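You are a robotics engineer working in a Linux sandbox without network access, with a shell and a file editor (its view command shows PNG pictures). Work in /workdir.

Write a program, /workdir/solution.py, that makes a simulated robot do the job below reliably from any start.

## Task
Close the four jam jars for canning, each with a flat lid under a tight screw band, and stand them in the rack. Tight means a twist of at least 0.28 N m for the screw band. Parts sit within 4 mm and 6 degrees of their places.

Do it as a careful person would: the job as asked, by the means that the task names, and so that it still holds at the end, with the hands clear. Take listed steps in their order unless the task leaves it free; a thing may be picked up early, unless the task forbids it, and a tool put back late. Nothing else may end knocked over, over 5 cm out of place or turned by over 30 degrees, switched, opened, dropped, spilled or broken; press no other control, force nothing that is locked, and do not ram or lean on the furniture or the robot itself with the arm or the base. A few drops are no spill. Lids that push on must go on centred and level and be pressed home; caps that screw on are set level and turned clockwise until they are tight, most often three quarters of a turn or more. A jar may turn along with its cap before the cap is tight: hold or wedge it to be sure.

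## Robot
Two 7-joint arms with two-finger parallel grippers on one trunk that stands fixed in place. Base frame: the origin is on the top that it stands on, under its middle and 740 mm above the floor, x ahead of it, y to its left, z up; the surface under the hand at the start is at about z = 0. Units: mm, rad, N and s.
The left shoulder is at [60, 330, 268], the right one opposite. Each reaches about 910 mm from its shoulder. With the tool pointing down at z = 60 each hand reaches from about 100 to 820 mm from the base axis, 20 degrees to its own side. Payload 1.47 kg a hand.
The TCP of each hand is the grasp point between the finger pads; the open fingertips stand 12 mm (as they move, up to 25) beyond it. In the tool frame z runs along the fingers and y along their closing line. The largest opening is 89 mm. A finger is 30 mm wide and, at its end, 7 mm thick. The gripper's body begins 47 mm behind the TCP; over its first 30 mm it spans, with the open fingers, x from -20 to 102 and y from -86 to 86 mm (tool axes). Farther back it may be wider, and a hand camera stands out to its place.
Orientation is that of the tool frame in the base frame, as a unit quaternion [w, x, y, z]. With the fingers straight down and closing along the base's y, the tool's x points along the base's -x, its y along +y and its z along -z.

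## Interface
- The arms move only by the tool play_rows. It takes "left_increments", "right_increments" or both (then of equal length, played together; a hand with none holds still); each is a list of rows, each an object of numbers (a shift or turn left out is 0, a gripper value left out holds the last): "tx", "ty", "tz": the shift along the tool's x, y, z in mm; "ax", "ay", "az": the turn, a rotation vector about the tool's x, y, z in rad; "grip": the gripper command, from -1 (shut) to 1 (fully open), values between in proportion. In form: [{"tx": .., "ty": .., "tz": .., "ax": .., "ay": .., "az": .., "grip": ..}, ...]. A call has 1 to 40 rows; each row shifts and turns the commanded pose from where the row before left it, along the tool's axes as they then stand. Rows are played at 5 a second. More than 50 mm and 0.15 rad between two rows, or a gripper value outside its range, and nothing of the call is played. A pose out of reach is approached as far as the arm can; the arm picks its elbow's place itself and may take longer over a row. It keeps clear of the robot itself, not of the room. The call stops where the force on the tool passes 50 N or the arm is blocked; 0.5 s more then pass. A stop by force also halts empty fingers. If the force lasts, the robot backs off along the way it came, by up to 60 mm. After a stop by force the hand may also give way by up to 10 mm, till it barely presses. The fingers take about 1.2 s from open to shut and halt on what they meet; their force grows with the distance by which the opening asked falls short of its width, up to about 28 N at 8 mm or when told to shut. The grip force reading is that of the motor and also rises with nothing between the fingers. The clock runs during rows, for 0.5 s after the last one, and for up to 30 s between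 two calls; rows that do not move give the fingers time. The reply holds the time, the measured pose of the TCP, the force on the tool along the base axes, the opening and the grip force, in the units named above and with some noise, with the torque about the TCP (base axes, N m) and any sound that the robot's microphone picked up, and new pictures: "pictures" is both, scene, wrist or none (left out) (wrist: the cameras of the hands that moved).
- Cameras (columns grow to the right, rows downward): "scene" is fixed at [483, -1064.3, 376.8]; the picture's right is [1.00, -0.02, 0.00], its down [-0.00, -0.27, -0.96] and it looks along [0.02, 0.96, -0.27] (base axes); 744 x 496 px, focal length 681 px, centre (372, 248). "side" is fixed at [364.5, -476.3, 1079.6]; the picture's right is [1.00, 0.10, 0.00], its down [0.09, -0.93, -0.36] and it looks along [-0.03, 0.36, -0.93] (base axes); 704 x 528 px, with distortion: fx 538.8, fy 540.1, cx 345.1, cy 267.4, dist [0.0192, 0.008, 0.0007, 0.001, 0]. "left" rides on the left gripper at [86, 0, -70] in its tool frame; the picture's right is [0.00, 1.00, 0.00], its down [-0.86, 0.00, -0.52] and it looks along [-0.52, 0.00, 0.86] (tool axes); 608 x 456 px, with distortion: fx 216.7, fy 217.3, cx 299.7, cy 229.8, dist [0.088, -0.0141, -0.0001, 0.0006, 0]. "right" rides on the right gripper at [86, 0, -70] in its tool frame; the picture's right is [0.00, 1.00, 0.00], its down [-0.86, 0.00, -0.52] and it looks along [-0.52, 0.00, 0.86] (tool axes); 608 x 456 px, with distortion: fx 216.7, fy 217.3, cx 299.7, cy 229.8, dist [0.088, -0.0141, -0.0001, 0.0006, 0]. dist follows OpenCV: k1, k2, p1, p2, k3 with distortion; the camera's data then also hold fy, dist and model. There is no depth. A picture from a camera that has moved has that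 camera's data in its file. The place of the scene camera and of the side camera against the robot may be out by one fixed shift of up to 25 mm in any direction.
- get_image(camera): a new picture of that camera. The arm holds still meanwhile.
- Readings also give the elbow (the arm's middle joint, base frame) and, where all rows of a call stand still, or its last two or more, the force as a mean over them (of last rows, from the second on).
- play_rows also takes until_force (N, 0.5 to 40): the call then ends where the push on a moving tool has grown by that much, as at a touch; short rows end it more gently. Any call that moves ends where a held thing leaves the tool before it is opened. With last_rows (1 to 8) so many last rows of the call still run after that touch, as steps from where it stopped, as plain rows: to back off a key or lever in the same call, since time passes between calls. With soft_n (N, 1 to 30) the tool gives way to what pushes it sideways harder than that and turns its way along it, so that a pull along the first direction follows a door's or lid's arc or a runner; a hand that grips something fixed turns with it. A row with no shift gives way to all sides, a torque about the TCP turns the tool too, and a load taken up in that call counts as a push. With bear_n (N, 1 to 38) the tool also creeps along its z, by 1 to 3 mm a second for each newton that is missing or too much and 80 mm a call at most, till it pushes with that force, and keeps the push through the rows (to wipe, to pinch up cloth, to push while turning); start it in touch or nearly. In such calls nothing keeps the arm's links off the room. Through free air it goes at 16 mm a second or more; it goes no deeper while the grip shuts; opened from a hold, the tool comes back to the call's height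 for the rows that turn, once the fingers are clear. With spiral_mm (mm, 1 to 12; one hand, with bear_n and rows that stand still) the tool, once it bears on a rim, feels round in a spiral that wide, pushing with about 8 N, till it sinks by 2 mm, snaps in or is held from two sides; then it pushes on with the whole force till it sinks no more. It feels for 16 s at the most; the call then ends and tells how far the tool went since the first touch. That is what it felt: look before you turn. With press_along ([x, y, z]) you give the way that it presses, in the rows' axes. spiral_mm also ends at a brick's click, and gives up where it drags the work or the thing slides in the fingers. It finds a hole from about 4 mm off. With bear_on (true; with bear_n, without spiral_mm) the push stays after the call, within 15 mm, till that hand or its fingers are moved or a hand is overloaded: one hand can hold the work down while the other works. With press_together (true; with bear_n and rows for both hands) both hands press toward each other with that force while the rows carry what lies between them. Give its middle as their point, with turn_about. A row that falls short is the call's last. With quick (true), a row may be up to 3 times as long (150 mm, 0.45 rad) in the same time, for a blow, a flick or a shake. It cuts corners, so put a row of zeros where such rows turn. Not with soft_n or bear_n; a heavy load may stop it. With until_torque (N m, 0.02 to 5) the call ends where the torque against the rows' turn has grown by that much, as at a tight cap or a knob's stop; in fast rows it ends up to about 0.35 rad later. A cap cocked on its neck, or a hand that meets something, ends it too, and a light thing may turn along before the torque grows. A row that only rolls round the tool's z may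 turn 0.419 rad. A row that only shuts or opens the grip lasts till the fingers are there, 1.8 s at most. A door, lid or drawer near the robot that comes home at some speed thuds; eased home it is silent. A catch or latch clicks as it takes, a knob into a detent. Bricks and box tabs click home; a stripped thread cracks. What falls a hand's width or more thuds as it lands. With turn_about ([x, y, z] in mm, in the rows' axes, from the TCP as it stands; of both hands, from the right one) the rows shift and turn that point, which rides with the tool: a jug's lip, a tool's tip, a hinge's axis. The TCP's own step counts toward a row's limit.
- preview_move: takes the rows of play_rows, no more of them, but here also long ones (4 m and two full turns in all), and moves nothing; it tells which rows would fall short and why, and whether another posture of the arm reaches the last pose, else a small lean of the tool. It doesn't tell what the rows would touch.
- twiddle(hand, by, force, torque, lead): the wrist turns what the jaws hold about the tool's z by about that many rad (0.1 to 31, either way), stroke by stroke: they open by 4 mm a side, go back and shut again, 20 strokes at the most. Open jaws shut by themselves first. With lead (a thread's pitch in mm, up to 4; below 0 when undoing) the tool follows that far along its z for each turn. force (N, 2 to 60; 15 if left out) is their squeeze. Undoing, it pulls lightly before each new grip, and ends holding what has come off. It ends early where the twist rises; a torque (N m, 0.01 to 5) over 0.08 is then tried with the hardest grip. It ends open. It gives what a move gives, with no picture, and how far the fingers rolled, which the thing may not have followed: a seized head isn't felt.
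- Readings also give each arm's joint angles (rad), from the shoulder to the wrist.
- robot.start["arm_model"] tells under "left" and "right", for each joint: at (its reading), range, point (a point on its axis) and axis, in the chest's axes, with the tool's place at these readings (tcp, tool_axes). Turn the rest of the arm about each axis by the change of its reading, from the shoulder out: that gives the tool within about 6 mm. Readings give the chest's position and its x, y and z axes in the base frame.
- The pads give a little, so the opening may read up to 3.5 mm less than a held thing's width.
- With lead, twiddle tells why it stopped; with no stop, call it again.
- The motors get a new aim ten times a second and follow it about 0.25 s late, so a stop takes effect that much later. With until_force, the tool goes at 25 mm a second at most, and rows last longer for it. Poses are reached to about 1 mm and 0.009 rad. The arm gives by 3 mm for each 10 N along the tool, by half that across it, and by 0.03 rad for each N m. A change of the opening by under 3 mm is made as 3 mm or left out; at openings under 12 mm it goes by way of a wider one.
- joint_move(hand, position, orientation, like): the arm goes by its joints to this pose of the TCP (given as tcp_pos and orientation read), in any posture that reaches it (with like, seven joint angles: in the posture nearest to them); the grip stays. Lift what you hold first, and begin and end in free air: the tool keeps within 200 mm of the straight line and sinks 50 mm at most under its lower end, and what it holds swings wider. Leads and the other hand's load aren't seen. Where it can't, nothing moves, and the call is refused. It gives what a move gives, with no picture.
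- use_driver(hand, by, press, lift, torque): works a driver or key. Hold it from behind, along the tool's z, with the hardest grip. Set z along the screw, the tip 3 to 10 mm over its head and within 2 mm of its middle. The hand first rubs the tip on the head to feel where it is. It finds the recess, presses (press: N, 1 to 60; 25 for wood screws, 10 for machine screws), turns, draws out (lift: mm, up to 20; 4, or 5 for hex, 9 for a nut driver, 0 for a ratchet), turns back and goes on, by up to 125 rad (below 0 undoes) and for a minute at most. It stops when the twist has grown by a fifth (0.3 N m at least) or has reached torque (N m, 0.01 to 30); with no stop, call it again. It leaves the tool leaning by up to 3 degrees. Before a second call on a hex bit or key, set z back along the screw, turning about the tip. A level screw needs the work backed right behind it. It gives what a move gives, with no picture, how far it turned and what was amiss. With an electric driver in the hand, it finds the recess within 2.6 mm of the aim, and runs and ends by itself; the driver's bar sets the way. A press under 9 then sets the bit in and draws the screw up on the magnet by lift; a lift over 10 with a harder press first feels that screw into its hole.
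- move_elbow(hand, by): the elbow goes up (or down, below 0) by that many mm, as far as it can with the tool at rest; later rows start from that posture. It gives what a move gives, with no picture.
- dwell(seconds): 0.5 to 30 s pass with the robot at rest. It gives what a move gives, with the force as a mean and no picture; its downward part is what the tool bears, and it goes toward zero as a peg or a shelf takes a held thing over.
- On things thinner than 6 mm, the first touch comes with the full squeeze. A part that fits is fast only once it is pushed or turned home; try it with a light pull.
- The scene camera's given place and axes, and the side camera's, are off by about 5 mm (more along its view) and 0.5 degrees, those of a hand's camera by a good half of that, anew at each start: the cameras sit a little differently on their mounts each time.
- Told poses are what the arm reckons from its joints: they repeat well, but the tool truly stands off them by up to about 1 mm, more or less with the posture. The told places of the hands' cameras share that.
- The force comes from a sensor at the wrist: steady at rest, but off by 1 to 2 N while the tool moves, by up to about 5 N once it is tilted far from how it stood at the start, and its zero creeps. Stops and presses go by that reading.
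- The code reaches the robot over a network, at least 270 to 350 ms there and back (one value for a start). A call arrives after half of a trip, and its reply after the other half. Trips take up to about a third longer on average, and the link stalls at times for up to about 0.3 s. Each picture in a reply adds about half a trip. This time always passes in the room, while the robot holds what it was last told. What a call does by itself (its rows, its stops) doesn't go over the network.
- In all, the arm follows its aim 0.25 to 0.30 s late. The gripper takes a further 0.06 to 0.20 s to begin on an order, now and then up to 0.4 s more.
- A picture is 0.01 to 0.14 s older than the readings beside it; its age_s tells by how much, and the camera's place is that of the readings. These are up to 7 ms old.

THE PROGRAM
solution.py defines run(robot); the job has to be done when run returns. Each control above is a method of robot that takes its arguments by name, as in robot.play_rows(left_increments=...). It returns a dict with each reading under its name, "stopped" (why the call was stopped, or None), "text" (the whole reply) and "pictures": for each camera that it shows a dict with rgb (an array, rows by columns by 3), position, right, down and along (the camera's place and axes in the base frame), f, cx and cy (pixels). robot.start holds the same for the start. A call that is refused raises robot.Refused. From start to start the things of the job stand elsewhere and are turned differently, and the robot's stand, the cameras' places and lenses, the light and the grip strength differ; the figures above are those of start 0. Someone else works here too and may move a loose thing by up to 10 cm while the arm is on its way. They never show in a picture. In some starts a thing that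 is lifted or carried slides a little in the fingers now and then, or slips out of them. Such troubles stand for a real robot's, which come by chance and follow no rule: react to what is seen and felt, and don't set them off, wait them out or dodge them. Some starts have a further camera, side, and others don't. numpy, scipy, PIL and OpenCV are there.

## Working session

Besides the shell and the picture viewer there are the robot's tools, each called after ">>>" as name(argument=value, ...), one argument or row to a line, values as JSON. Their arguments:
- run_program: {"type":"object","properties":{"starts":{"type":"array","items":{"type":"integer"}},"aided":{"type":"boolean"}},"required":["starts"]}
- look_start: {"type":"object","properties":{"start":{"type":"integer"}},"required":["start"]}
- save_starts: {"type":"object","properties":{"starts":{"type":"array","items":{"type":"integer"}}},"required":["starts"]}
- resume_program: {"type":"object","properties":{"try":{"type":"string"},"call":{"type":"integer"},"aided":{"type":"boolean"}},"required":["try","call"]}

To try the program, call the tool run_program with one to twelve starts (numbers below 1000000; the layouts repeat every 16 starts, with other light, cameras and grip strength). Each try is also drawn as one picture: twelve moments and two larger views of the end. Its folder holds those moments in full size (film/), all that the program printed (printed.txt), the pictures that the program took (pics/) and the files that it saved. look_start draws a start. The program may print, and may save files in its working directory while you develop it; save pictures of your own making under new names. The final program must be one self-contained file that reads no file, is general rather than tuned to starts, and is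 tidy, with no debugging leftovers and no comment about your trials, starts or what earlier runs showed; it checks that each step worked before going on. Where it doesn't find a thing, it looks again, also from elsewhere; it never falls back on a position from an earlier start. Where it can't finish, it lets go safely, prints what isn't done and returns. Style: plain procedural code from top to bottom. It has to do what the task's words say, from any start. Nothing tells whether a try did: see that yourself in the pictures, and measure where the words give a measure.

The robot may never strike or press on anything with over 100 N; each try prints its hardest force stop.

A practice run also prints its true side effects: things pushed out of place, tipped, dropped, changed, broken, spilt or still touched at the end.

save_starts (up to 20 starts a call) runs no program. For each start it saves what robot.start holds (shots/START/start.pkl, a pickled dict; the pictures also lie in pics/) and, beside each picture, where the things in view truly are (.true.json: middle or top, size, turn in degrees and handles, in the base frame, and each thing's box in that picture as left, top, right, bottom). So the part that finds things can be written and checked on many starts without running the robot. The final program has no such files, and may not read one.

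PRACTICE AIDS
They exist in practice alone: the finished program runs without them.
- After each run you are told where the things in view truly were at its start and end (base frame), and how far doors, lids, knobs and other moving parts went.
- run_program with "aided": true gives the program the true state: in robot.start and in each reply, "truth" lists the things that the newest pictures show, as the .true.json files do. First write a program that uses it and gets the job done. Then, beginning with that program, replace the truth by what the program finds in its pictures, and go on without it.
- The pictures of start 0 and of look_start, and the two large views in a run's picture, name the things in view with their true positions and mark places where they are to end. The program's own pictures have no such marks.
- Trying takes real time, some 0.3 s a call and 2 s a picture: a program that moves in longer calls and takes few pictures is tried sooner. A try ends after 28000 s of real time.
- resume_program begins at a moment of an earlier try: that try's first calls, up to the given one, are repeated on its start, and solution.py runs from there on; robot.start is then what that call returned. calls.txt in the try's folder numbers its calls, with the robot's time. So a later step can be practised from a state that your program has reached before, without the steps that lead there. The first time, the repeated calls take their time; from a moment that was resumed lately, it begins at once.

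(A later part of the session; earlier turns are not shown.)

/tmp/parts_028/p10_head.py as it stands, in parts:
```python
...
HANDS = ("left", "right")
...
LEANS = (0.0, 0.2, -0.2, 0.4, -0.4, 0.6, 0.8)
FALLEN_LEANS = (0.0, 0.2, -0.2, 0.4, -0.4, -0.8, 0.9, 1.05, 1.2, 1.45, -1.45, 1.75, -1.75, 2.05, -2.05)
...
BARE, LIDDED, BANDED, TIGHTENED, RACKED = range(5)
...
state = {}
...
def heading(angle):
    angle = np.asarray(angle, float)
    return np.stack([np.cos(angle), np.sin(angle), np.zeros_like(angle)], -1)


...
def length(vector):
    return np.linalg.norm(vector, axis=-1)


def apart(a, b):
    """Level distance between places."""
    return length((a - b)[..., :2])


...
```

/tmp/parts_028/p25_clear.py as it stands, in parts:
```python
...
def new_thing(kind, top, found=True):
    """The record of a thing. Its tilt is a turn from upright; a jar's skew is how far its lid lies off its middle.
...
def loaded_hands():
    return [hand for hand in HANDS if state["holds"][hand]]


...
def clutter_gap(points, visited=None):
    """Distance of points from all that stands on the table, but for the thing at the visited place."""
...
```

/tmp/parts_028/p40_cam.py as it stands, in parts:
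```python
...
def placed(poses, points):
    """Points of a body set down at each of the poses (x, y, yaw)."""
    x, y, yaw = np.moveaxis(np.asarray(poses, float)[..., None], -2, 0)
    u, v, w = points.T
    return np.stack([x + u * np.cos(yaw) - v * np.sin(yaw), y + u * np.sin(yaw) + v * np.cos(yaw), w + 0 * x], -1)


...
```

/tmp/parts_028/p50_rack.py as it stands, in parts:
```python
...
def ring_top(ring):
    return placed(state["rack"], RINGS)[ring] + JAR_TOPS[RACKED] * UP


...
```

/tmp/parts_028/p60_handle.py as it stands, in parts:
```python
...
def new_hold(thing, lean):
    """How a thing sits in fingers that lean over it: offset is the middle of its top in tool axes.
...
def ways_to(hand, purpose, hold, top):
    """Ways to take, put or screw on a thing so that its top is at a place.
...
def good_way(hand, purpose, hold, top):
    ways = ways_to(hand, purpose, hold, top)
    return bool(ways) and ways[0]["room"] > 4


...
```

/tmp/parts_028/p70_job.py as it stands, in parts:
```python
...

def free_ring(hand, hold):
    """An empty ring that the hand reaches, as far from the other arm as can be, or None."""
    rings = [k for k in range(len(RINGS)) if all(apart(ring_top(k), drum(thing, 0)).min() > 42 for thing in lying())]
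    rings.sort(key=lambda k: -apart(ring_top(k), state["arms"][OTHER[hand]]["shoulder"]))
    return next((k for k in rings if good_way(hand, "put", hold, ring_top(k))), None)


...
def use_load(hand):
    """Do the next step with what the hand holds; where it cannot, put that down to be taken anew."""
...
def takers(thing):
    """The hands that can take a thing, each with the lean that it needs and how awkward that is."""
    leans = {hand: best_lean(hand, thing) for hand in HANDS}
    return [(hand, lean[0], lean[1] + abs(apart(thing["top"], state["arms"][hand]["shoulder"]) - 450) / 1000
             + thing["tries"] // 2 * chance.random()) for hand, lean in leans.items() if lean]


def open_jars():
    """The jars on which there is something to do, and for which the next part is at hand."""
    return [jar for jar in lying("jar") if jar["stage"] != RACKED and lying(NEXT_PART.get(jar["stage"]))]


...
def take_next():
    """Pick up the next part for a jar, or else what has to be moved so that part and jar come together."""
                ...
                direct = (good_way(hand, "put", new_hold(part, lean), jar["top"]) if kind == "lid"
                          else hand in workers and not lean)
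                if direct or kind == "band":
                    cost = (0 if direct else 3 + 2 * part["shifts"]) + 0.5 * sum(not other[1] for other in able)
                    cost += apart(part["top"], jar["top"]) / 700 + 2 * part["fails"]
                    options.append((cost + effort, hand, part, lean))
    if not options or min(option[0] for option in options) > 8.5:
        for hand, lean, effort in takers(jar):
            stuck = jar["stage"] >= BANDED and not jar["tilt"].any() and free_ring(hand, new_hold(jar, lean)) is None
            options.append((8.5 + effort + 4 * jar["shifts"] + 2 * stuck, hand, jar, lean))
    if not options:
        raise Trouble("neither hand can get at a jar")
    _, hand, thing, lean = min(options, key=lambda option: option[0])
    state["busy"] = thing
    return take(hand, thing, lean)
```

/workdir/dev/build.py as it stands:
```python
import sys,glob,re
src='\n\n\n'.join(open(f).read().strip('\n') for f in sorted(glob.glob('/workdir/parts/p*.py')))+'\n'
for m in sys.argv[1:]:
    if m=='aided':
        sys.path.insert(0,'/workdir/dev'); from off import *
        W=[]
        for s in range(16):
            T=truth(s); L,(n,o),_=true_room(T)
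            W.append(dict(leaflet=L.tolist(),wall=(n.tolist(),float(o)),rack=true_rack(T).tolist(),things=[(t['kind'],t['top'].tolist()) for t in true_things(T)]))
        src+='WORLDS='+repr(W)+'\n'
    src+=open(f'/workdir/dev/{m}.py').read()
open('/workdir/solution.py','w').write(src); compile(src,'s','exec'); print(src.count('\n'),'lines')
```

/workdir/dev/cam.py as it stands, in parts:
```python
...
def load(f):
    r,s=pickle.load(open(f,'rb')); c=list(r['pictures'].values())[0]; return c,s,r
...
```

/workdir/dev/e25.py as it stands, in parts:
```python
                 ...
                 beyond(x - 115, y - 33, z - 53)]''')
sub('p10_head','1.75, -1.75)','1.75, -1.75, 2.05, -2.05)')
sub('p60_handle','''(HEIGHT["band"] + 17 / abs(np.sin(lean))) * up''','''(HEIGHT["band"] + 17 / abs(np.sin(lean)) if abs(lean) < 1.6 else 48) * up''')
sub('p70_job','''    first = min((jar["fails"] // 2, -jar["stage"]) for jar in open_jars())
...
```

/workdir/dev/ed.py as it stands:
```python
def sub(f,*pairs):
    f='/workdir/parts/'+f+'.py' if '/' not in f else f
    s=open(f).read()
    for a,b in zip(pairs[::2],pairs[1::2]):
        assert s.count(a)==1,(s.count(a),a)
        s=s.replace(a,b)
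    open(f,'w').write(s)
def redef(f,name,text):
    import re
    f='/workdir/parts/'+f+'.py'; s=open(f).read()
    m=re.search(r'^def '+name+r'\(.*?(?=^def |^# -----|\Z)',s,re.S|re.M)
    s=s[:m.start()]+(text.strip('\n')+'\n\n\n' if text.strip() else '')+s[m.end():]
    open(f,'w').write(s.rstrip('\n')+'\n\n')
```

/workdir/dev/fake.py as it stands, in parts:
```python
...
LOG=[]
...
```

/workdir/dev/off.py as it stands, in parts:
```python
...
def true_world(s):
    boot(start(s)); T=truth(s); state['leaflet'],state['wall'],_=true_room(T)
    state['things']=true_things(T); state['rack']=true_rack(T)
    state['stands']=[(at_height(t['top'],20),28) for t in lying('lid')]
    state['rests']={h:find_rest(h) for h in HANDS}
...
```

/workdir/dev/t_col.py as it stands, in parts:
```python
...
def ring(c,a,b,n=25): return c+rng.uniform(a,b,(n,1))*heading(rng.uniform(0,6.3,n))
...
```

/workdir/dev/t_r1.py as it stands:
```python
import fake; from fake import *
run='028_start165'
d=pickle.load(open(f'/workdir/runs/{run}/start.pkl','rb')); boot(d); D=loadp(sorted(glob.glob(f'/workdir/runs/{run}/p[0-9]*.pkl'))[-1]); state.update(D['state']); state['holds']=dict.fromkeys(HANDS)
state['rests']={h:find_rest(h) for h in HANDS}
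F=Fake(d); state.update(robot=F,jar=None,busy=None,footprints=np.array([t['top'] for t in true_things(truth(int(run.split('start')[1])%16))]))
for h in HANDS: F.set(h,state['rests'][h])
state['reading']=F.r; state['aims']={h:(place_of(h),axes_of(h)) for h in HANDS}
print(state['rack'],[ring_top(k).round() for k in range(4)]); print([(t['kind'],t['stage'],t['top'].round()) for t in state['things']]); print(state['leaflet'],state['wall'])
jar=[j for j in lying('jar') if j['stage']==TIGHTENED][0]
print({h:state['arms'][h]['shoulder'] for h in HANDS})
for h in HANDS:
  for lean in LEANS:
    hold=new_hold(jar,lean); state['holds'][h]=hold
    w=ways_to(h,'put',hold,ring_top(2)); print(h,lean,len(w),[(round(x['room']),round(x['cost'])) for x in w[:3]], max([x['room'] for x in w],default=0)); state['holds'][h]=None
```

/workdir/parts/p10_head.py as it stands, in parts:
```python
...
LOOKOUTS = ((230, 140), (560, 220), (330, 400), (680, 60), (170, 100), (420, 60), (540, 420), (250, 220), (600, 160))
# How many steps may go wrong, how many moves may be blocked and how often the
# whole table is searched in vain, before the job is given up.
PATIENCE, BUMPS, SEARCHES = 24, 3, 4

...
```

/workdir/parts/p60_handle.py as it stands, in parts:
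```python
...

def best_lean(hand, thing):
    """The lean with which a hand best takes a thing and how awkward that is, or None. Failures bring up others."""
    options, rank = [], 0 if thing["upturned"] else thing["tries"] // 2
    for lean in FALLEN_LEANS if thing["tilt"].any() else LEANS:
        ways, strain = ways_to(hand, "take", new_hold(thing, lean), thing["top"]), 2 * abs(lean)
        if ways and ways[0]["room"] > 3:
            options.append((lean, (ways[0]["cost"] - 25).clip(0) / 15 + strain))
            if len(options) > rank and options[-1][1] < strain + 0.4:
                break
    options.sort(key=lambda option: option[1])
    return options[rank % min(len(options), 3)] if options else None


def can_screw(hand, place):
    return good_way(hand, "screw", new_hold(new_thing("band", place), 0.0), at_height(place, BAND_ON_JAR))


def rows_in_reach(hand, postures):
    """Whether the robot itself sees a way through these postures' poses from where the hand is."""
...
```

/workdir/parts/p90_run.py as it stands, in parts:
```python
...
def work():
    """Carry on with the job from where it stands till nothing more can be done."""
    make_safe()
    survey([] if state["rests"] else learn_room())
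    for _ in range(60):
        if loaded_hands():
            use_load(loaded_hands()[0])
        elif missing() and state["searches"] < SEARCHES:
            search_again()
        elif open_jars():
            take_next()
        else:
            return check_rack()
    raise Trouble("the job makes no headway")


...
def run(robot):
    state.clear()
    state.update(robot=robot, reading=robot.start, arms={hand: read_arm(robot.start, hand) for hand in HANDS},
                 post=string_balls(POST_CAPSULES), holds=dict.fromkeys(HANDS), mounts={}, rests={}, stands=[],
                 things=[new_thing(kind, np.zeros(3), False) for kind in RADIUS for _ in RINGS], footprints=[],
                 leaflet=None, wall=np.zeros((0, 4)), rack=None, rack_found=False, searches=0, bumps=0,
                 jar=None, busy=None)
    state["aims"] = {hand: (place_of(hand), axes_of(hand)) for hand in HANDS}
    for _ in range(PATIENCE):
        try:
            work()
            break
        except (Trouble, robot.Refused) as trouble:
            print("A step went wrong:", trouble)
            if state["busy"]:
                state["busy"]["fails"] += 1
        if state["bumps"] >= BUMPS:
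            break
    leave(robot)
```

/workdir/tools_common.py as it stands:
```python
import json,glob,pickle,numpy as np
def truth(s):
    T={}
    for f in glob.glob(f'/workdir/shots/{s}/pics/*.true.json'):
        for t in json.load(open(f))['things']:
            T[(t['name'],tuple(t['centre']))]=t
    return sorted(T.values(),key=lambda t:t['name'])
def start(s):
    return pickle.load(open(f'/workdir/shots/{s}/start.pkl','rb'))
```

```bash
cd /workdir; cat parts/p30_move.py parts/p58_look.py
```

```text
# ---------------------------------------------------------------- moving

def gripping(hand, kind):
    """Whether the fingers stand as wide as such a thing."""
    return max(2 * RADIUS[kind] - 3.5, SHUT[kind] + 1.3) < opening_of(hand) < 2 * RADIUS[kind] + 2


def note_bump(hand):
    """Count a move that was blocked. Where the wall is near, take it to stand right at the arm."""
    middles, radii, links = balls_now(hand)
    gap = (wall_gap(middles) - radii)[:, links > 3].min()
    state["bumps"] += 1
    if gap < 90:
        state["wall"][:, 3] -= max(gap, 0) + 10


def settle(hand, reply, place, axes):
    """Note the pose from which the hand's next rows start, and see that its load is still there."""
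    arrived = not reply["stopped"] and length(place_of(hand) - place) < 8
    state["aims"][hand] = (place, axes) if arrived else (place_of(hand), axes_of(hand))
    if "blocked" in (reply["stopped"] or ""):
        note_bump(hand)
    hold = state["holds"][hand]
    if hold and (abs(opening_of(hand) - hold["width"]) > 2.2 or not gripping(hand, hold["by"])):
        raise Trouble(f"the {hold['thing']['kind']} slipped in the {hand} hand")
    if not arrived and not reply["stopped"]:
        raise Trouble(f"the {hand} hand fell short")
    return arrived


def rows_along(axes, shift, spin, count, pivot):
    """Rows that shift a point of the tool evenly while the tool turns about it."""
    swing = pivot - turn(spin / count) @ pivot
    steps = [(*((axes @ turn(spin * k / count)).T @ shift / count + swing), *(spin / count)) for k in range(count)]
    return [dict(zip(("tx", "ty", "tz", "ax", "ay", "az"), map(float, step))) for step in steps]


def slide(hand, place, axes=None, step=30.0, **stops):
    """Move the tool in a straight line. False where it is stopped on the way."""
    start, start_axes = state["aims"][hand]
    axes = start_axes if axes is None else axes
    spin = turn_vector(start_axes.T @ axes)
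    count = min(int(max(length(place - start) / step, length(spin) / 0.12)) + 1, 40)
    rows = rows_along(start_axes, place - start, spin, count, np.zeros(3))
    return settle(hand, call("play_rows", **{hand + "_increments": rows}, **stops), place, axes)


def glide(hand, place, axes=None, step=30.0):
    """Move the tool in a straight line on which nothing should be in its way."""
    if not slide(hand, place, axes, step):
        raise Trouble(f"the {hand} hand was stopped on its way")


def rise(hand, z, step=20.0):
    place = state["aims"][hand][0]
    if place[2] < z - 1:
        glide(hand, at_height(place, z), step=step)


def screw(hand, angle, sink, step, pivot, **stops):
    """Roll the tool clockwise about a point while it sinks. False where it is stopped on the way."""
    (place, axes), pivot = state["aims"][hand], pivot * [1, 0, 0]
    rows = rows_along(axes, -sink * UP, angle * UP, min(int(np.ceil(abs(angle) / step)), 40), pivot)
    reply = call("play_rows", **{hand + "_increments": rows}, **stops)
    end = axes @ turn(angle * UP)
    return settle(hand, reply, place - sink * UP + axes @ pivot - end @ pivot, end)


def grip(hand, opening):
    """Drive the fingers toward an opening and give the one that they reach."""
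    call("play_rows", **{hand + "_increments": [{"grip": float(2 * opening / FULL_OPENING - 1)}]})
    return opening_of(hand)


def move_joints(hand, posture):
    """Take the arm to a posture in one joint move. False where it is stopped on the way."""
    places, axes, _ = forward(hand, posture)
    reply = call("joint_move", hand=hand, position=places[0].tolist(), like=posture.tolist(),
                 orientation=np.roll(Rotation.from_matrix(axes[0]).as_quat(), 1).tolist())
    return settle(hand, reply, places[0], axes[0])


def swing(hand, posture, halvings=3):
    """Move the joints to a posture, in parts where the wrist swings far or the robot refuses. False where that fails."""
    start = joints(hand)
    steady = np.abs(np.linspace(start[5], posture[5], 20)).min() > 0.4 and abs(posture[4] - start[4]) < 0.8
    if steady or not halvings or np.abs(posture - start)[:6].max() < 0.6:
        try:
            if move_joints(hand, posture):
                return np.abs(joints(hand) - posture).max() < 1
        except state["robot"].Refused:
            if not halvings:
                return False
        else:
            move_joints(hand, start)
            raise Trouble(f"the {hand} arm was stopped on its way")
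    return swing(hand, (start + posture) / 2, halvings - 1) and swing(hand, posture, halvings - 1)


def travel(hand, goal):
    """Take the arm to a posture by joint moves that keep clear of everything. False where there is no way."""
    barred = []
    if np.abs(joints(hand) - goal).max() < 0.05 and length(forward(hand, goal)[0][0] - state["aims"][hand][0]) < 1:
        return True
    for _ in range(3):
        route = find_route(hand, joints(hand), goal, balls_now(OTHER[hand]), barred)
        if route is None:
            break
        for posture in route:
            way = length(forward(hand, posture)[0][0] - place_of(hand)) if state["holds"][hand] else 0
            if not all(swing(hand, step) for step in np.linspace(joints(hand), posture, int(way / CARRY_LEG) + 2)[1:]):
                barred.append((joints(hand), posture))
                break
        else:
            return True
    return False


def rest(hand):
    """Fold an arm out of the way; the other one makes room first where it has to."""
    if np.abs(joints(hand) - state["rests"][hand]).max() > 0.15 and not travel(hand, state["rests"][hand]):
        if not all(travel(arm, state["rests"][arm]) for arm in (OTHER[hand], hand)):
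            raise Trouble(f"the {hand} arm cannot get out of the way")


def resting(hand):
    """The balls round an arm in its folded posture."""
    return arm_balls(hand, state["rests"][hand], FULL_OPENING)


# ---------------------------------------------------------------- looking closely

def snap(hand):
    picture = develop(call("get_image", camera=hand)["pictures"][hand], hand)
    if state["leaflet"] is not None:
        hide_leaflet(picture)
    return picture


def check_hold(hand, picture):
    """Measure how a held lid or band sits in the fingers. False where it has tilted much in them."""
    hold, place, tool = state["holds"][hand], place_of(hand), axes_of(hand)
    kind, up = face(hold["thing"]), tool @ tool_down(0.0, hold["lean"])[2]
    known, level = place + tool @ hold["offset"], np.stack([np.cross(tool[:, 1], up), tool[:, 1], up], 1)
    aspect = "held lid" if kind == "lid" else kind
    fits = [trace(picture, aspect, known, level, 4)]
    if fits[0][2] < SURE[kind] + 0.25:
        fits += [trace(picture, aspect, known + level @ [x, 0, z], level @ turn([0, tilt, 0]), 4)
                 for x, z, tilt in itertools.product((-8, 0, 8), (-5, 0), (-0.2, 0, 0.2))]
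    top, axes, share = max(fits, key=lambda fit: fit[2])
    if share < SURE[kind] or (top - place) @ tool[:, 2] > tip_length(hold["width"]) + 3:
        return True
    tilt, sunk = np.arcsin(axes[:, 2] @ level[:, 0]) - SEEMING_TILT[kind], (known - top) @ up
    if hold["lean"] > 0.3 or kind == "lid" and abs(tilt) < 0.05 and abs(sunk) < 2.5:
        top, tilt = trace(picture, aspect, top + sunk * up, level)[0], 0.0
    hold.update(offset=(top - place) @ tool, lean=hold["lean"] - tilt)
    return abs(tilt) < 0.1


def follow_things(picture, middle, target):
    """Note which of the things in a picture have been moved. False where one has."""
    calm = True
    for kind, z in {(face(thing), thing["top"][2]) for thing in lying()
                    if thing["stage"] != RACKED and not thing["tilt"].any()}:
        places = [place for place, _ in spot([picture], kind, at_height(middle, z), 240, 0.68)]
        gone = [thing for thing in lying() if (face(thing), thing["top"][2]) == (kind, z)
                and all(apart(thing["top"], place) > (22 if kind == "jar" else 10) for place in places)]
        for thing in sorted(gone, key=lambda thing: thing is not target):
            strays = [place for place in places if apart(place, thing["top"]) < 125
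                      and all(apart(place, other["top"]) > 45 for other in lying() if other is not thing)]
            for top, _, share in (trace(picture, kind, place) for place in strays):
                if share > SURE[kind]:
                    calm &= apart(top, thing["top"]) < 8
                    thing["top"] = top
                    break
    return calm


def move_rack(pose):
    state.update(rack=pose, rack_found=True)
    for jar in racked():
        jar["top"] = ring_top(jar["ring"])


def follow_rack(picture, wanted):
    """Note where the rack stands. False where it has been moved."""
    hide_jars(picture)
    fit = fit_rack(picture, state["rack"], 210)
    shift = fit and apart(placed(fit["pose"], RINGS), placed(state["rack"], RINGS)).max()
    if not fit or len(fit["numbers"]) < (7 if not wanted else 3 if shift < 8 else 4):
        if wanted:
            state["rack_found"] = False
            raise Trouble("the rack is not where it was")
        return True
    if wanted or shift > 8:
        move_rack(fit["pose"])
    return shift < 8


def pinpoint(picture, thing):
    """Measure from close by where a thing lies and which way up. False where it is well off the place known so far."""
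    kind, known = face(thing), thing["top"]
    marks = [place for z in {known[2], *levels(thing)}
             for place, _ in spot([picture], kind, at_height(known, z), 60, 0.55) if apart(place, known) < 28]
    aspects = [kind] if thing["kind"] == "jar" else [kind, "upturned " + kind]
    top, _, share, aspect = max(((*trace(picture, aspect, guess), aspect) for aspect in aspects for guess in [known] + marks),
                                key=lambda fit: fit[2])
    if kind != "jar":
        other, _, other_share = trace(picture, aspect, top, free=5)
        if other_share > max(share + 0.2, 0.7):
            z, ray = top[2] if abs(other[2] - top[2]) < 4.5 else max(other[2], HEIGHT[kind]), other - picture["position"]
            top, share = other + (z - other[2]) / ray[2] * ray, other_share
    if share < SURE[kind] - 0.15 * any(apart(place, top) < 5 for place in marks):
        lose(thing)
        raise Trouble(f"the {thing['kind']} is not where it was")
    thing.update(top=top, upturned=aspect != kind, losses=0)
    return length(top - known) < 8


def pinpoint_tilted(picture, jar):
    """See from close by that a tilted jar still lies where it was found, and correct its place."""
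    middle = jar["top"] - jam_to_top(jar, jar["tilt"])
    judge = jar_judge([picture], jar, middle)
    shift, score = climb(lambda shifts: judge(middle + shifts @ np.eye(2, 3), jar["tilt"]), np.zeros(2), [3, 3], 3)
    if score < SURE["tilted jar"] / 2 or length(shift) > 10:
        lose(jar)
        raise Trouble("the jar is not where it was")
    jar["top"] = jar["top"] + np.append(shift, 0) / 2


def look(hand, target):
    """Take a picture, and measure the hand's load and the target in it. False where anything has moved much."""
    picture, hold = snap(hand), state["holds"][hand]
    calm = not hold or hold["by"] == "jar" or hold["thing"]["upturned"] or check_hold(hand, picture)
    calm &= follow_things(picture, place_of(hand), target)
    if isinstance(target, dict) and target["tilt"].any():
        pinpoint_tilted(picture, target)
    elif isinstance(target, dict):
        calm &= pinpoint(picture, target)
    return follow_rack(picture, target == "rack") and calm
```

```bash
cd /workdir/dev; export OMP_NUM_THREADS=1; cat > e26.py <<'E'
from ed import *
import re
s=open('/workdir/parts/p70_job.py').read()
m=re.search(r'^def free_ring\(.*?(?=^def )',s,re.S|re.M); fr=m.group(0)
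redef('p70_job','free_ring','')
sub('p60_handle','def best_lean(hand, thing):',fr+'def best_lean(hand, thing):')
redef('p60_handle','best_lean','''
def best_lean(hand, thing):
    """The lean with which a hand best takes a thing and how awkward that is, or None. Failures bring up others.

    A jar that is ready for the rack is taken so that it can be stood in a ring.
    """
    options, rank = [], 0 if thing["upturned"] else thing["tries"] // 2
    ready = thing["stage"] == TIGHTENED and not thing["tilt"].any()
    for lean in FALLEN_LEANS if thing["tilt"].any() else LEANS:
        ways, strain = ways_to(hand, "take", new_hold(thing, lean), thing["top"]), 2 * abs(lean)
        if ways and ways[0]["room"] > 3:
            stuck = ready and free_ring(hand, new_hold(thing, lean)) is None
            options.append((lean, (ways[0]["cost"] - 25).clip(0) / 15 + strain + 8 * stuck))
            if len(options) > rank and options[-1][1] < strain + 0.4:
                break
    options.sort(key=lambda option: option[1])
    return options[rank % min(len(options), 3)] if options else None
''')
sub('p70_job','''            stuck = jar["stage"] >= BANDED and not jar["tilt"].any()''','''            stuck = jar["stage"] == BANDED and not jar["tilt"].any()''')
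sub('p90_run','''    for _ in range(60):
        if loaded''','''    while state["steps"] < STEPS:
        state["steps"] += 1
        if loaded''','searches=0, bumps=0,','searches=0, bumps=0, steps=0,','''        if state["bumps"] >= BUMPS:''','''        if state["bumps"] >= BUMPS or state["steps"] >= STEPS:''')
sub('p10_head','''# How many steps may go wrong, how many moves may be blocked and how often the
# whole table is searched in vain, before the job is given up.
PATIENCE, BUMPS, SEARCHES = 24, 3, 4''','''# How many steps are taken, how many may go wrong, how many moves may be blocked
# and how often the whole table is searched in vain, before the job is given up.
STEPS, PATIENCE, BUMPS, SEARCHES = 110, 24, 3, 4''')
E
python e26.py; python build.py log; sed -n 1,20p off.py; cat t_dry.py; grep -n "def ring_top" -A6 ../parts/*.py
```

```text
2127 lines
import sys,os,glob,time; sys.path[:0]=['/workdir/dev','/workdir']
from tools_common import *; from mont import mont
for f in sorted(glob.glob('/workdir/parts/p*.py')): exec(compile(open(f).read(),f,'exec'))
np.set_printoptions(precision=2,suppress=True,linewidth=170)
KIND={'flat lid':'lid','screw band':'band','strawberry jam jar':'jar'}
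def boot(d):
    state.clear(); state.update(reading=d,arms={h:read_arm(d,h) for h in HANDS},mounts={},post=string_balls(POST_CAPSULES),holds={h:None for h in HANDS},things=[],stands=[],footprints=[],searches=0,bumps=0,rack=None,rack_found=False)
def true_room(T):
    L=[t for t in T if t['name']=='leaflet'][0]; lids=[t for t in T if t['name']=='flat lid']
    C=np.mean([t['centre'] for t in lids],0)*[1,1,0]; n=heading(np.radians(lids[0]['yaw'])+np.pi/2)
    return np.array([*L['centre'][:2],np.radians(L['yaw'])]),np.array([[*n,n@C+470]]),C
def true_things(T):
    return [new_thing(KIND.get(t['name'],'jar'),at_height(t['centre'],{'lid':25,'band':14.5,'jar':76}[KIND.get(t['name'],'jar')])) for t in T if t['name'] in KIND or 'jar' in t['name']]
def true_rack(T):
    R=[t for t in T if 'rack' in t['name']][0]; return np.array([*R['centre'][:2],np.radians(R['yaw'])])
def true_world(s):
    boot(start(s)); T=truth(s); state['leaflet'],state['wall'],_=true_room(T)
    state['things']=true_things(T); state['rack']=true_rack(T)
    state['stands']=[(at_height(t['top'],20),28) for t in lying('lid')]
    state['rests']={h:find_rest(h) for h in HANDS}
from fake import *
W={**pickle.load(open('/tmp/walls0.pkl','rb')),**pickle.load(open('/tmp/walls1.pkl','rb'))}
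for s in map(int,sys.argv[1:]):
    c=[v for r,v in W.items() if int(r.split('start')[1])%16==s]
    w,L,e=min(c,key=lambda v:v[2].sum())
    t=time.time(); err=dry(s,lambda:state.update(wall=w,leaflet=L),quiet=True); print(s,e.round(),err or 'ok',sum('ASIDE' in l for l in LOG),state['robot'].n,f'{time.time()-t:.0f}s',flush=True)
../parts/p50_rack.py:4:def ring_top(ring):
../parts/p50_rack.py-5-    return placed(state["rack"], RINGS)[ring] + JAR_TOPS[RACKED] * UP
../parts/p50_rack.py-6-
../parts/p50_rack.py-7-
../parts/p50_rack.py-8-def drum(thing, margin):
../parts/p50_rack.py-9-    """Points on a drum round a thing, from its top down to the table."""
../parts/p50_rack.py-10-    axes = turn(thing["tilt"])
```

```bash
cd /workdir/dev; export OMP_NUM_THREADS=1; sed -i 's/searches=0,bumps=0,/searches=0,bumps=0,steps=0,/' off.py; cat > t_r2.py <<'E'
from fake import *
W={**pickle.load(open('/tmp/walls0.pkl','rb')),**pickle.load(open('/tmp/walls1.pkl','rb'))}
for s in map(int,sys.argv[1:]):
    c=[v for r,v in W.items() if int(r.split('start')[1])%16==s]; w,L,e=min(c,key=lambda v:v[2].sum())
    true_world(s); state.update(wall=w,leaflet=L); R0=state['rack'].copy(); T0=state['things']; out=[]; t=time.time()
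    for a in np.arange(8)*np.pi/4:
        state['things']=T0; state['rack']=None; R=R0+100*heading(a)
        pts=placed(R,np.array([[x,y,10] for x in (-80,-40,0,40,80) for y in (-80,-40,0,40,80)]+[[115,0,40],[-115,0,40]],float))
        if clutter_gap(pts).min()<=0 or length(pts).min()<60 or min(apart(pts,state['arms'][h]['shoulder']).min() for h in HANDS)<70: out.append('-'); continue
        state['rack']=R; res=''
        for k in range(4):
            state['things']=[dict(new_thing('jar',ring_top(j)),stage=RACKED,ring=j) for j in range(4) if j!=k]
            jar=dict(new_thing('jar',np.array([400,0,80.])),stage=TIGHTENED)
            r=next((i for i,l in enumerate(LEANS) for h in HANDS if good_way(h,'put',new_hold(jar,l),ring_top(k))),'X'); res+=str(r)
            if r=='X': res+=str(ring_top(k).round()[:2])
        out.append(res)
    print(s,R0[:2].round(),' '.join(out),f'{time.time()-t:.0f}s',flush=True)
E
(python t_r2.py 0 1 2 3 4 5 6 7 > /tmp/a.txt 2>&1 & python t_r2.py 8 9 10 11 12 13 14 15 > /tmp/b.txt 2>&1; wait); cat /tmp/a.txt /tmp/b.txt
```

```text
0 [ 431. -119.] - - - - 0000 0000 0000 - 1s
1 [398.  79.] 0000 0000 - - - - 0000 0000 1s
2 [356.  42.] - - - 0000 0000 0000 0000 - 1s
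3 [ 380. -202.] - - - 0000 - - - - 0s
4 [387.   2.] - 0000 0000 - - 0000 0000 0000 1s
5 [ 298. -126.] - - - 0000 0000 0010 0000 - 1s
6 [287.  60.] 0000 0000 0000 0000 0000 - - 0000 2s
7 [ 353. -150.] 0000 - 0000 0000 0000 - 0000 0000 2s
8 [ 417. -111.] - - - 0000 0000 0000 0000 0000 2s
9 [449. 193.] 0000 0000 - - 0000 - - 0000 1s
10 [370. 127.] - - - - 0000 - - - 0s
11 [ 392. -122.] 0000 0000 0000 0000 - - 0000 0000 2s
12 [295. 284.] - - 0001 - - - - - 0s
13 [392.  66.] - - - 0000 - - - - 0s
14 [388.  76.] - - 0000 - 0000 - - - 1s
15 [378.  71.] - 0000 0000 0000 0000 0000 0000 - 2s
```

```bash
cd /workdir/dev; export OMP_NUM_THREADS=1; head -8 t_r1.py | head -7 > t_r3.py; cat >> t_r3.py <<'E'
state['steps']=0
for _ in range(2):
    if open_jars(): off.take_next(); off.use_load(loaded_hands()[0])
print(' '.join(LOG))
E
python t_r3.py; (python t_dry.py 0 1 2 3 4 5 6 7 > /tmp/a.txt 2>&1 & python t_dry.py 8 9 10 11 12 13 14 15 > /tmp/b.txt 2>&1; wait); cat /tmp/a.txt /tmp/b.txt
```

```text
R:jar(254,13)@0.2 >rack
   
0 [-12. -17. -29.] ok 3 113 35s
1 [ -9. -13. -19.] ok 3 132 30s
2 [-22. -27. -32.] ok 2 132 61s
3 [-34. -27. -25.] ok 2 129 18s
4 [-10. -22. -48.] ok 4 121 28s
5 [-16. -20. -30.] ok 2 134 50s
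6 [-26. -22. -19.] ok 3 167 64s
7 [-20. -20. -24.] ok 2 113 19s
8 [ -8. -20. -32.] ok 2 111 38s
9 [-27. -24. -23.] ok 1 104 34s
10 [-20. -30. -39.] ok 2 114 16s
11 [-29. -18. -17.] ok 3 140 41s
12 [-26. -41. -56.] ok 2 115 19s
13 [-26. -19. -15.] ok 3 111 46s
14 [-12. -15. -23.] ok 2 137 47s
15 [-15. -12. -10.] ok 3 133 18s
```

```bash
cd /workdir; python dev/build.py log; rm -rf /tmp/parts_029; cp -r parts /tmp/parts_029
```

```text
2127 lines
```

>>> run_program(
  starts=[165,176,177,178,180,184,188,191],
)

```text
start 165: the program ran to its end; ended at 978 s after 479 calls; force stops 0; side effects: none; picture: runs/029_start165/film.png
truly, at the start (base frame, mm): canning rack middle [298.0, -126.0, 27.0], turned -37.0 degrees; strawberry jam jar middle [274.0, 163.0, 38.0], turned 56.0 degrees; flat lid middle [182.0, 98.0, 22.0], turned -45.0 degrees; strawberry jam jar middle [447.0, -54.0, 38.0], turned -122.0 degrees; flat lid middle [592.0, -313.0, 22.0], turned -45.0 degrees; strawberry jam jar middle [80.0, 121.0, 38.0], turned -156.0 degrees; flat lid middle [115.0, 30.0, 22.0], turned -45.0 degrees; strawberry jam jar middle [484.0, -216.0, 38.0], turned 88.0 degrees; flat lid middle [525.0, -381.0, 22.0], turned -45.0 degrees; screw band middle [360.0, 26.0, 7.0], turned 26.0 degrees; screw band middle [708.0, -342.0, 7.0], turned 7.0 degrees; screw band middle [249.0, 326.0, 7.0], turned 135.0 degrees; screw band middle [607.0, -499.0, 7.0], turned 171.0 degrees; leaflet middle [553.0, 131.0, 133.0], turned -52.0 degrees
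truly, at the end (base frame, mm): canning rack middle [298.0, -126.0, 27.0], turned -37.0 degrees; strawberry jam jar middle [362.0, -117.0, 46.0], turned -40.0 degrees; flat lid middle [308.0, -190.0, 84.0], turned 79.0 degrees; strawberry jam jar middle [236.0, -135.0, 46.0], turned -174.0 degrees; flat lid middle [237.0, -135.0, 84.0], turned -37.0 degrees; strawberry jam jar middle [308.0, -190.0, 46.0], turned -126.0 degrees; flat lid middle [288.0, -64.0, 84.0], turned 57.0 degrees; strawberry jam jar middle [288.0, -64.0, 46.0], turned -130.0 degrees; flat lid middle [363.0, -117.0, 84.0], turned -109.0 degrees; screw band middle [308.0, -190.0, 81.0], turned -63.0 degrees; screw band middle [362.0, -117.0, 81.0], turned 101.0 degrees; screw band middle [288.0, -64.0, 81.0], turned -108.0 degrees; screw band middle [236.0, -135.0, 81.0], turned -66.0 degrees; leaflet middle [553.0, 131.0, 133.0], turned -52.0 degrees

start 176: the program ran to its end; ended at 1229 s after 673 calls; force stops 0; side effects: none; picture: runs/029_start176/film.png
truly, at the start (base frame, mm): canning rack middle [431.0, -119.0, 27.0], turned 115.0 degrees; strawberry jam jar middle [252.0, 3.0, 38.0], turned 153.0 degrees; flat lid middle [182.0, 98.0, 22.0], turned -45.0 degrees; strawberry jam jar middle [619.0, -222.0, 38.0], turned 120.0 degrees; flat lid middle [592.0, -313.0, 22.0], turned -45.0 degrees; strawberry jam jar middle [308.0, 97.0, 38.0], turned 130.0 degrees; flat lid middle [115.0, 30.0, 22.0], turned -45.0 degrees; strawberry jam jar middle [283.0, -345.0, 38.0], turned -98.0 degrees; flat lid middle [525.0, -381.0, 22.0], turned -45.0 degrees; screw band middle [72.0, 197.0, 7.0], turned 164.0 degrees; screw band middle [815.0, -259.0, 7.0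], turned -96.0 degrees; screw band middle [186.0, -224.0, 7.0], turned -51.0 degrees; screw band middle [595.0, -415.0, 7.0], turned 139.0 degrees; leaflet middle [643.0, 9.0, 133.0], turned -48.0 degrees
truly, at the end (base frame, mm): canning rack middle [431.0, -119.0, 27.0], turned 115.0 degrees; strawberry jam jar middle [372.0, -97.0, 46.0], turned 132.0 degrees; flat lid middle [452.0, -59.0, 84.0], turned -54.0 degrees; strawberry jam jar middle [409.0, -179.0, 46.0], turned 12.0 degrees; flat lid middle [409.0, -180.0, 84.0], turned 175.0 degrees; strawberry jam jar middle [453.0, -59.0, 46.0], turned 140.0 degrees; flat lid middle [371.0, -97.0, 84.0], turned -61.0 degrees; strawberry jam jar middle [492.0, -140.0, 46.0], turned 154.0 degrees; flat lid middle [492.0, -141.0, 84.0], turned -92.0 degrees; screw band middle [453.0, -59.0, 81.0], turned 48.0 degrees; screw band middle [409.0, -179.0, 81.0], turned -55.0 degrees; screw band middle [372.0, -97.0, 81.0], turned -52.0 degrees; screw band middle [492.0, -140.0, 81.0], turned -122.0 degrees; leaflet middle [643.0, 9.0, 133.0], turned -48.0 degrees

start 177: the program ran to its end; ended at 982 s after 511 calls; force stops 0; side effects: none; picture: runs/029_start177/film.png
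truly, at the start (base frame, mm): canning rack middle [398.0, 79.0, 27.0], turned -179.0 degrees; strawberry jam jar middle [226.0, -135.0, 38.0], turned 156.0 degrees; flat lid middle [110.0, 48.0, 22.0], turned 0.0 degrees; strawberry jam jar middle [611.0, 171.0, 38.0], turned -77.0 degrees; flat lid middle [690.0, 48.0, 22.0], turned 0.0 degrees; strawberry jam jar middle [354.0, -151.0, 38.0], turned 11.0 degrees; flat lid middle [110.0, -48.0, 22.0], turned 0.0 degrees; strawberry jam jar middle [589.0, -85.0, 38.0], turned 78.0 degrees; flat lid middle [690.0, -48.0, 22.0], turned 0.0 degrees; screw band middle [-2.0, 206.0, 7.0], turned -167.0 degrees; screw band middle [839.0, 33.0, 7.0], turned 169.0 degrees; screw band middle [221.0, -19.0, 7.0], turned 56.0 degrees; screw band middle [800.0, -108.0, 7.0], turned -1.0 degrees; leaflet middle [418.0, 339.0, 133.0], turned 2.0 degrees
truly, at the end (base frame, mm): canning rack middle [398.0, 79.0, 27.0], turned -179.0 degrees; strawberry jam jar middle [353.0, 124.0, 46.0], turned 138.0 degrees; flat lid middle [443.0, 35.0, 84.0], turned -90.0 degrees; strawberry jam jar middle [444.0, 124.0, 46.0], turned -169.0 degrees; flat lid middle [445.0, 124.0, 84.0], turned -29.0 degrees; strawberry jam jar middle [444.0, 35.0, 46.0], turned -41.0 degrees; flat lid middle [353.0, 124.0, 84.0], turned -19.0 degrees; strawberry jam jar middle [354.0, 33.0, 46.0], turned -33.0 degrees; flat lid middle [353.0, 33.0, 84.0], turned -139.0 degrees; screw band middle [353.0, 124.0, 81.0], turned -118.0 degrees; screw band middle [354.0, 33.0, 81.0], turned 120.0 degrees; screw band middle [444.0, 124.0, 81.0], turned -156.0 degrees; screw band middle [444.0, 35.0, 81.0], turned 88.0 degrees; leaflet middle [418.0, 339.0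, 133.0], turned 2.0 degrees

start 178: the program ran to its end; ended at 1056 s after 512 calls; force stops 0; side effects: none; picture: runs/029_start178/film.png
truly, at the start (base frame, mm): canning rack middle [356.0, 42.0, 27.0], turned 131.0 degrees; strawberry jam jar middle [750.0, 346.0, 38.0], turned -159.0 degrees; flat lid middle [592.0, 313.0, 22.0], turned -135.0 degrees; strawberry jam jar middle [285.0, 284.0, 38.0], turned 55.0 degrees; flat lid middle [182.0, -98.0, 22.0], turned -135.0 degrees; strawberry jam jar middle [447.0, 329.0, 38.0], turned 33.0 degrees; flat lid middle [525.0, 381.0, 22.0], turned -135.0 degrees; strawberry jam jar middle [167.0, 222.0, 38.0], turned -122.0 degrees; flat lid middle [115.0, -30.0, 22.0], turned -135.0 degrees; screw band middle [401.0, 200.0, 7.0], turned -58.0 degrees; screw band middle [240.0, -176.0, 7.0], turned -144.0 degrees; screw band middle [627.0, 494.0, 7.0], turned 34.0 degrees; screw band middle [1.0, -213.0, 7.0], turned -173.0 degrees; leaflet middle [639.0, -46.0, 133.0], turned -129.0 degrees
truly, at the end (base frame, mm): canning rack middle [356.0, 42.0, 27.0], turned 131.0 degrees; strawberry jam jar middle [292.0, 46.0, 46.0], turned 113.0 degrees; flat lid middle [292.0, 46.0, 84.0], turned 169.0 degrees; strawberry jam jar middle [351.0, -21.0, 46.0], turned -90.0 degrees; flat lid middle [360.0, 106.0, 84.0], turned 125.0 degrees; strawberry jam jar middle [419.0, 38.0, 46.0], turned -128.0 degrees; flat lid middle [419.0, 38.0, 84.0], turned 58.0 degrees; strawberry jam jar middle [360.0, 106.0, 46.0], turned -24.0 degrees; flat lid middle [352.0, -22.0, 84.0], turned 176.0 degrees; screw band middle [292.0, 46.0, 81.0], turned -74.0 degrees; screw band middle [360.0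, 106.0, 81.0], turned -138.0 degrees; screw band middle [419.0, 38.0, 81.0], turned -22.0 degrees; screw band middle [351.0, -21.0, 81.0], turned -148.0 degrees; leaflet middle [639.0, -46.0, 133.0], turned -129.0 degrees

start 180: the program ran to its end; ended at 1056 s after 566 calls; force stops 0; side effects: none; picture: runs/029_start180/film.png
truly, at the start (base frame, mm): canning rack middle [387.0, 2.0, 27.0], turned 70.0 degrees; strawberry jam jar middle [210.0, 68.0, 38.0], turned 113.0 degrees; flat lid middle [110.0, 48.0, 22.0], turned 0.0 degrees; strawberry jam jar middle [574.0, 42.0, 38.0], turned 17.0 degrees; flat lid middle [690.0, 48.0, 22.0], turned 0.0 degrees; strawberry jam jar middle [94.0, -192.0, 38.0], turned -96.0 degrees; flat lid middle [110.0, -48.0, 22.0], turned 0.0 degrees; strawberry jam jar middle [605.0, -89.0, 38.0], turned -88.0 degrees; flat lid middle [690.0, -48.0, 22.0], turned 0.0 degrees; screw band middle [17.0, -96.0, 7.0], turned -99.0 degrees; screw band middle [763.0, 179.0, 7.0], turned 174.0 degrees; screw band middle [246.0, -204.0, 7.0], turned 133.0 degrees; screw band middle [807.0, -62.0, 7.0], turned -2.0 degrees; leaflet middle [441.0, 308.0, 133.0], turned -13.0 degrees
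truly, at the end (base frame, mm): canning rack middle [387.0, 2.0, 27.0], turned 70.0 degrees; strawberry jam jar middle [415.0, -56.0, 46.0], turned -44.0 degrees; flat lid middle [444.0, 27.0, 84.0], turned -27.0 degrees; strawberry jam jar middle [361.0, 60.0, 46.0], turned -114.0 degrees; flat lid middle [361.0, 61.0, 84.0], turned -123.0 degrees; strawberry jam jar middle [445.0, 28.0, 46.0], turned -178.0 degrees; flat lid middle [416.0, -56.0, 84.0], turned 100.0 degrees; strawberry jam jar middle [330.0, -25.0, 46.0], turned 64.0 degrees; flat lid middle [330.0, -26.0, 84.0], turned 122.0 degrees; screw band middle [361.0, 60.0, 81.0], turned -32.0 degrees; screw band middle [415.0, -56.0, 81.0], turned 53.0 degrees; screw band middle [445.0, 28.0, 81.0], turned -160.0 degrees; screw band middle [330.0, -25.0, 81.0], turned -84.0 degrees; leaflet middle [441.0, 308.0, 133.0], turned -13.0 degrees

start 184: the program ran to its end; ended at 892 s after 439 calls; force stops 0; side effects: none; picture: runs/029_start184/film.png
truly, at the start (base frame, mm): canning rack middle [417.0, -111.0, 27.0], turned -47.0 degrees; strawberry jam jar middle [285.0, 82.0, 38.0], turned -131.0 degrees; flat lid middle [182.0, 98.0, 22.0], turned -45.0 degrees; strawberry jam jar middle [433.0, -352.0, 38.0], turned 37.0 degrees; flat lid middle [592.0, -313.0, 22.0], turned -45.0 degrees; strawberry jam jar middle [186.0, -186.0, 38.0], turned 147.0 degrees; flat lid middle [115.0, 30.0, 22.0], turned -45.0 degrees; strawberry jam jar middle [284.0, -278.0, 38.0], turned 162.0 degrees; flat lid middle [525.0, -381.0, 22.0], turned -45.0 degrees; screw band middle [102.0, 183.0, 7.0], turned 82.0 degrees; screw band middle [724.0, -319.0, 7.0], turned -175.0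 degrees; screw band middle [150.0, -72.0, 7.0], turned -163.0 degrees; screw band middle [596.0, -455.0, 7.0], turned 119.0 degrees; leaflet middle [635.0, -12.0, 133.0], turned -48.0 degrees
truly, at the end (base frame, mm): canning rack middle [417.0, -111.0, 27.0], turned -47.0 degrees; strawberry jam jar middle [353.0, -108.0, 46.0], turned 136.0 degrees; flat lid middle [353.0, -109.0, 84.0], turned -137.0 degrees; strawberry jam jar middle [414.0, -174.0, 46.0], turned -17.0 degrees; flat lid middle [415.0, -174.0, 84.0], turned -145.0 degrees; strawberry jam jar middle [482.0, -114.0, 46.0], turned 81.0 degrees; flat lid middle [421.0, -46.0, 84.0], turned -101.0 degrees; strawberry jam jar middle [420.0, -47.0, 46.0], turned -156.0 degrees; flat lid middle [482.0, -114.0, 84.0], turned -98.0 degrees; screw band middle [420.0, -47.0, 81.0], turned 144.0 degrees; screw band middle [353.0, -108.0, 81.0], turned -30.0 degrees; screw band middle [482.0, -114.0, 81.0], turned 160.0 degrees; screw band middle [414.0, -174.0, 81.0], turned -149.0 degrees; leaflet middle [635.0, -12.0, 133.0], turned -48.0 degrees

start 188: the program ran to its end; ended at 1068 s after 551 calls; force stops 0; side effects: none; picture: runs/029_start188/film.png
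truly, at the start (base frame, mm): canning rack middle [295.0, 284.0, 27.0], turned -154.0 degrees; strawberry jam jar middle [506.0, 247.0, 38.0], turned 57.0 degrees; flat lid middle [592.0, 313.0, 22.0], turned -135.0 degrees; strawberry jam jar middle [393.0, 115.0, 38.0], turned -60.0 degrees; flat lid middle [182.0, -98.0, 22.0], turned -135.0 degrees; strawberry jam jar middle [608.0, 490.0, 38.0], turned 60.0 degrees; flat lid middle [525.0, 381.0, 22.0], turned -135.0 degrees; strawberry jam jar middle [236.0, 64.0, 38.0], turned -34.0 degrees; flat lid middle [115.0, -30.0, 22.0], turned -135.0 degrees; screw band middle [436.0, 438.0, 7.0], turned -117.0 degrees; screw band middle [292.0, -180.0, 7.0], turned 90.0 degrees; screw band middle [726.0, 394.0, 7.0], turned 79.0 degrees; screw band middle [110.0, 199.0, 7.0], turned 141.0 degrees; leaflet middle [569.0, -34.0, 133.0], turned -144.0 degrees
truly, at the end (base frame, mm): canning rack middle [295.0, 284.0, 27.0], turned -154.0 degrees; strawberry jam jar middle [355.0, 264.0, 46.0], turned -78.0 degrees; flat lid middle [355.0, 263.0, 84.0], turned 80.0 degrees; strawberry jam jar middle [235.0, 305.0, 46.0], turned 137.0 degrees; flat lid middle [275.0, 224.0, 84.0], turned 176.0 degrees; strawberry jam jar middle [316.0, 345.0, 46.0], turned -78.0 degrees; flat lid middle [316.0, 345.0, 84.0], turned 124.0 degrees; strawberry jam jar middle [275.0, 225.0, 46.0], turned -86.0 degrees; flat lid middle [235.0, 305.0, 84.0], turned 82.0 degrees; screw band middle [316.0, 345.0, 81.0], turned -120.0 degrees; screw band middle [275.0, 225.0, 81.0], turned -165.0 degrees; screw band middle [355.0, 264.0, 81.0], turned 51.0 degrees; screw band middle [235.0, 305.0, 81.0], turned 147.0 degrees; leaflet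 middle [569.0, -34.0, 133.0], turned -144.0 degrees

start 191: the program ran to its end; ended at 1007 s after 536 calls; force stops 0; side effects: none; picture: runs/029_start191/film.png
truly, at the start (base frame, mm): canning rack middle [378.0, 71.0, 27.0], turned -77.0 degrees; strawberry jam jar middle [544.0, -77.0, 38.0], turned 126.0 degrees; flat lid middle [690.0, -48.0, 22.0], turned 180.0 degrees; strawberry jam jar middle [179.0, -133.0, 38.0], turned -169.0 degrees; flat lid middle [110.0, -48.0, 22.0], turned 180.0 degrees; strawberry jam jar middle [568.0, 141.0, 38.0], turned -157.0 degrees; flat lid middle [690.0, 48.0, 22.0], turned 180.0 degrees; strawberry jam jar middle [356.0, -159.0, 38.0], turned 102.0 degrees; flat lid middle [110.0, 48.0, 22.0], turned 180.0 degrees; screw band middle [804.0, -53.0, 7.0], turned 9.0 degrees; screw band middle [-11.0, -119.0, 7.0], turned -21.0 degrees; screw band middle [772.0, 152.0, 7.0], turned -146.0 degrees; screw band middle [59.0, 148.0, 7.0], turned -162.0 degrees; leaflet middle [396.0, -326.0, 133.0], turned 179.0 degrees
truly, at the end (base frame, mm): canning rack middle [378.0, 71.0, 27.0], turned -77.0 degrees; strawberry jam jar middle [345.0, 17.0, 46.0], turned 9.0 degrees; flat lid middle [434.0, 37.0, 84.0], turned -98.0 degrees; strawberry jam jar middle [413.0, 125.0, 46.0], turned 115.0 degrees; flat lid middle [413.0, 125.0, 84.0], turned 97.0 degrees; strawberry jam jar middle [324.0, 104.0, 46.0], turned 76.0 degrees; flat lid middle [324.0, 103.0, 84.0], turned -13.0 degrees; strawberry jam jar middle [434.0, 37.0, 46.0], turned 98.0 degrees; flat lid middle [345.0, 16.0, 84.0], turned 22.0 degrees; screw band middle [345.0, 17.0, 81.0], turned -65.0 degrees; screw band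 middle [413.0, 125.0, 81.0], turned 90.0 degrees; screw band middle [434.0, 37.0, 81.0], turned -47.0 degrees; screw band middle [324.0, 104.0, 81.0], turned -37.0 degrees; leaflet middle [396.0, -326.0, 133.0], turned 179.0 degrees
```

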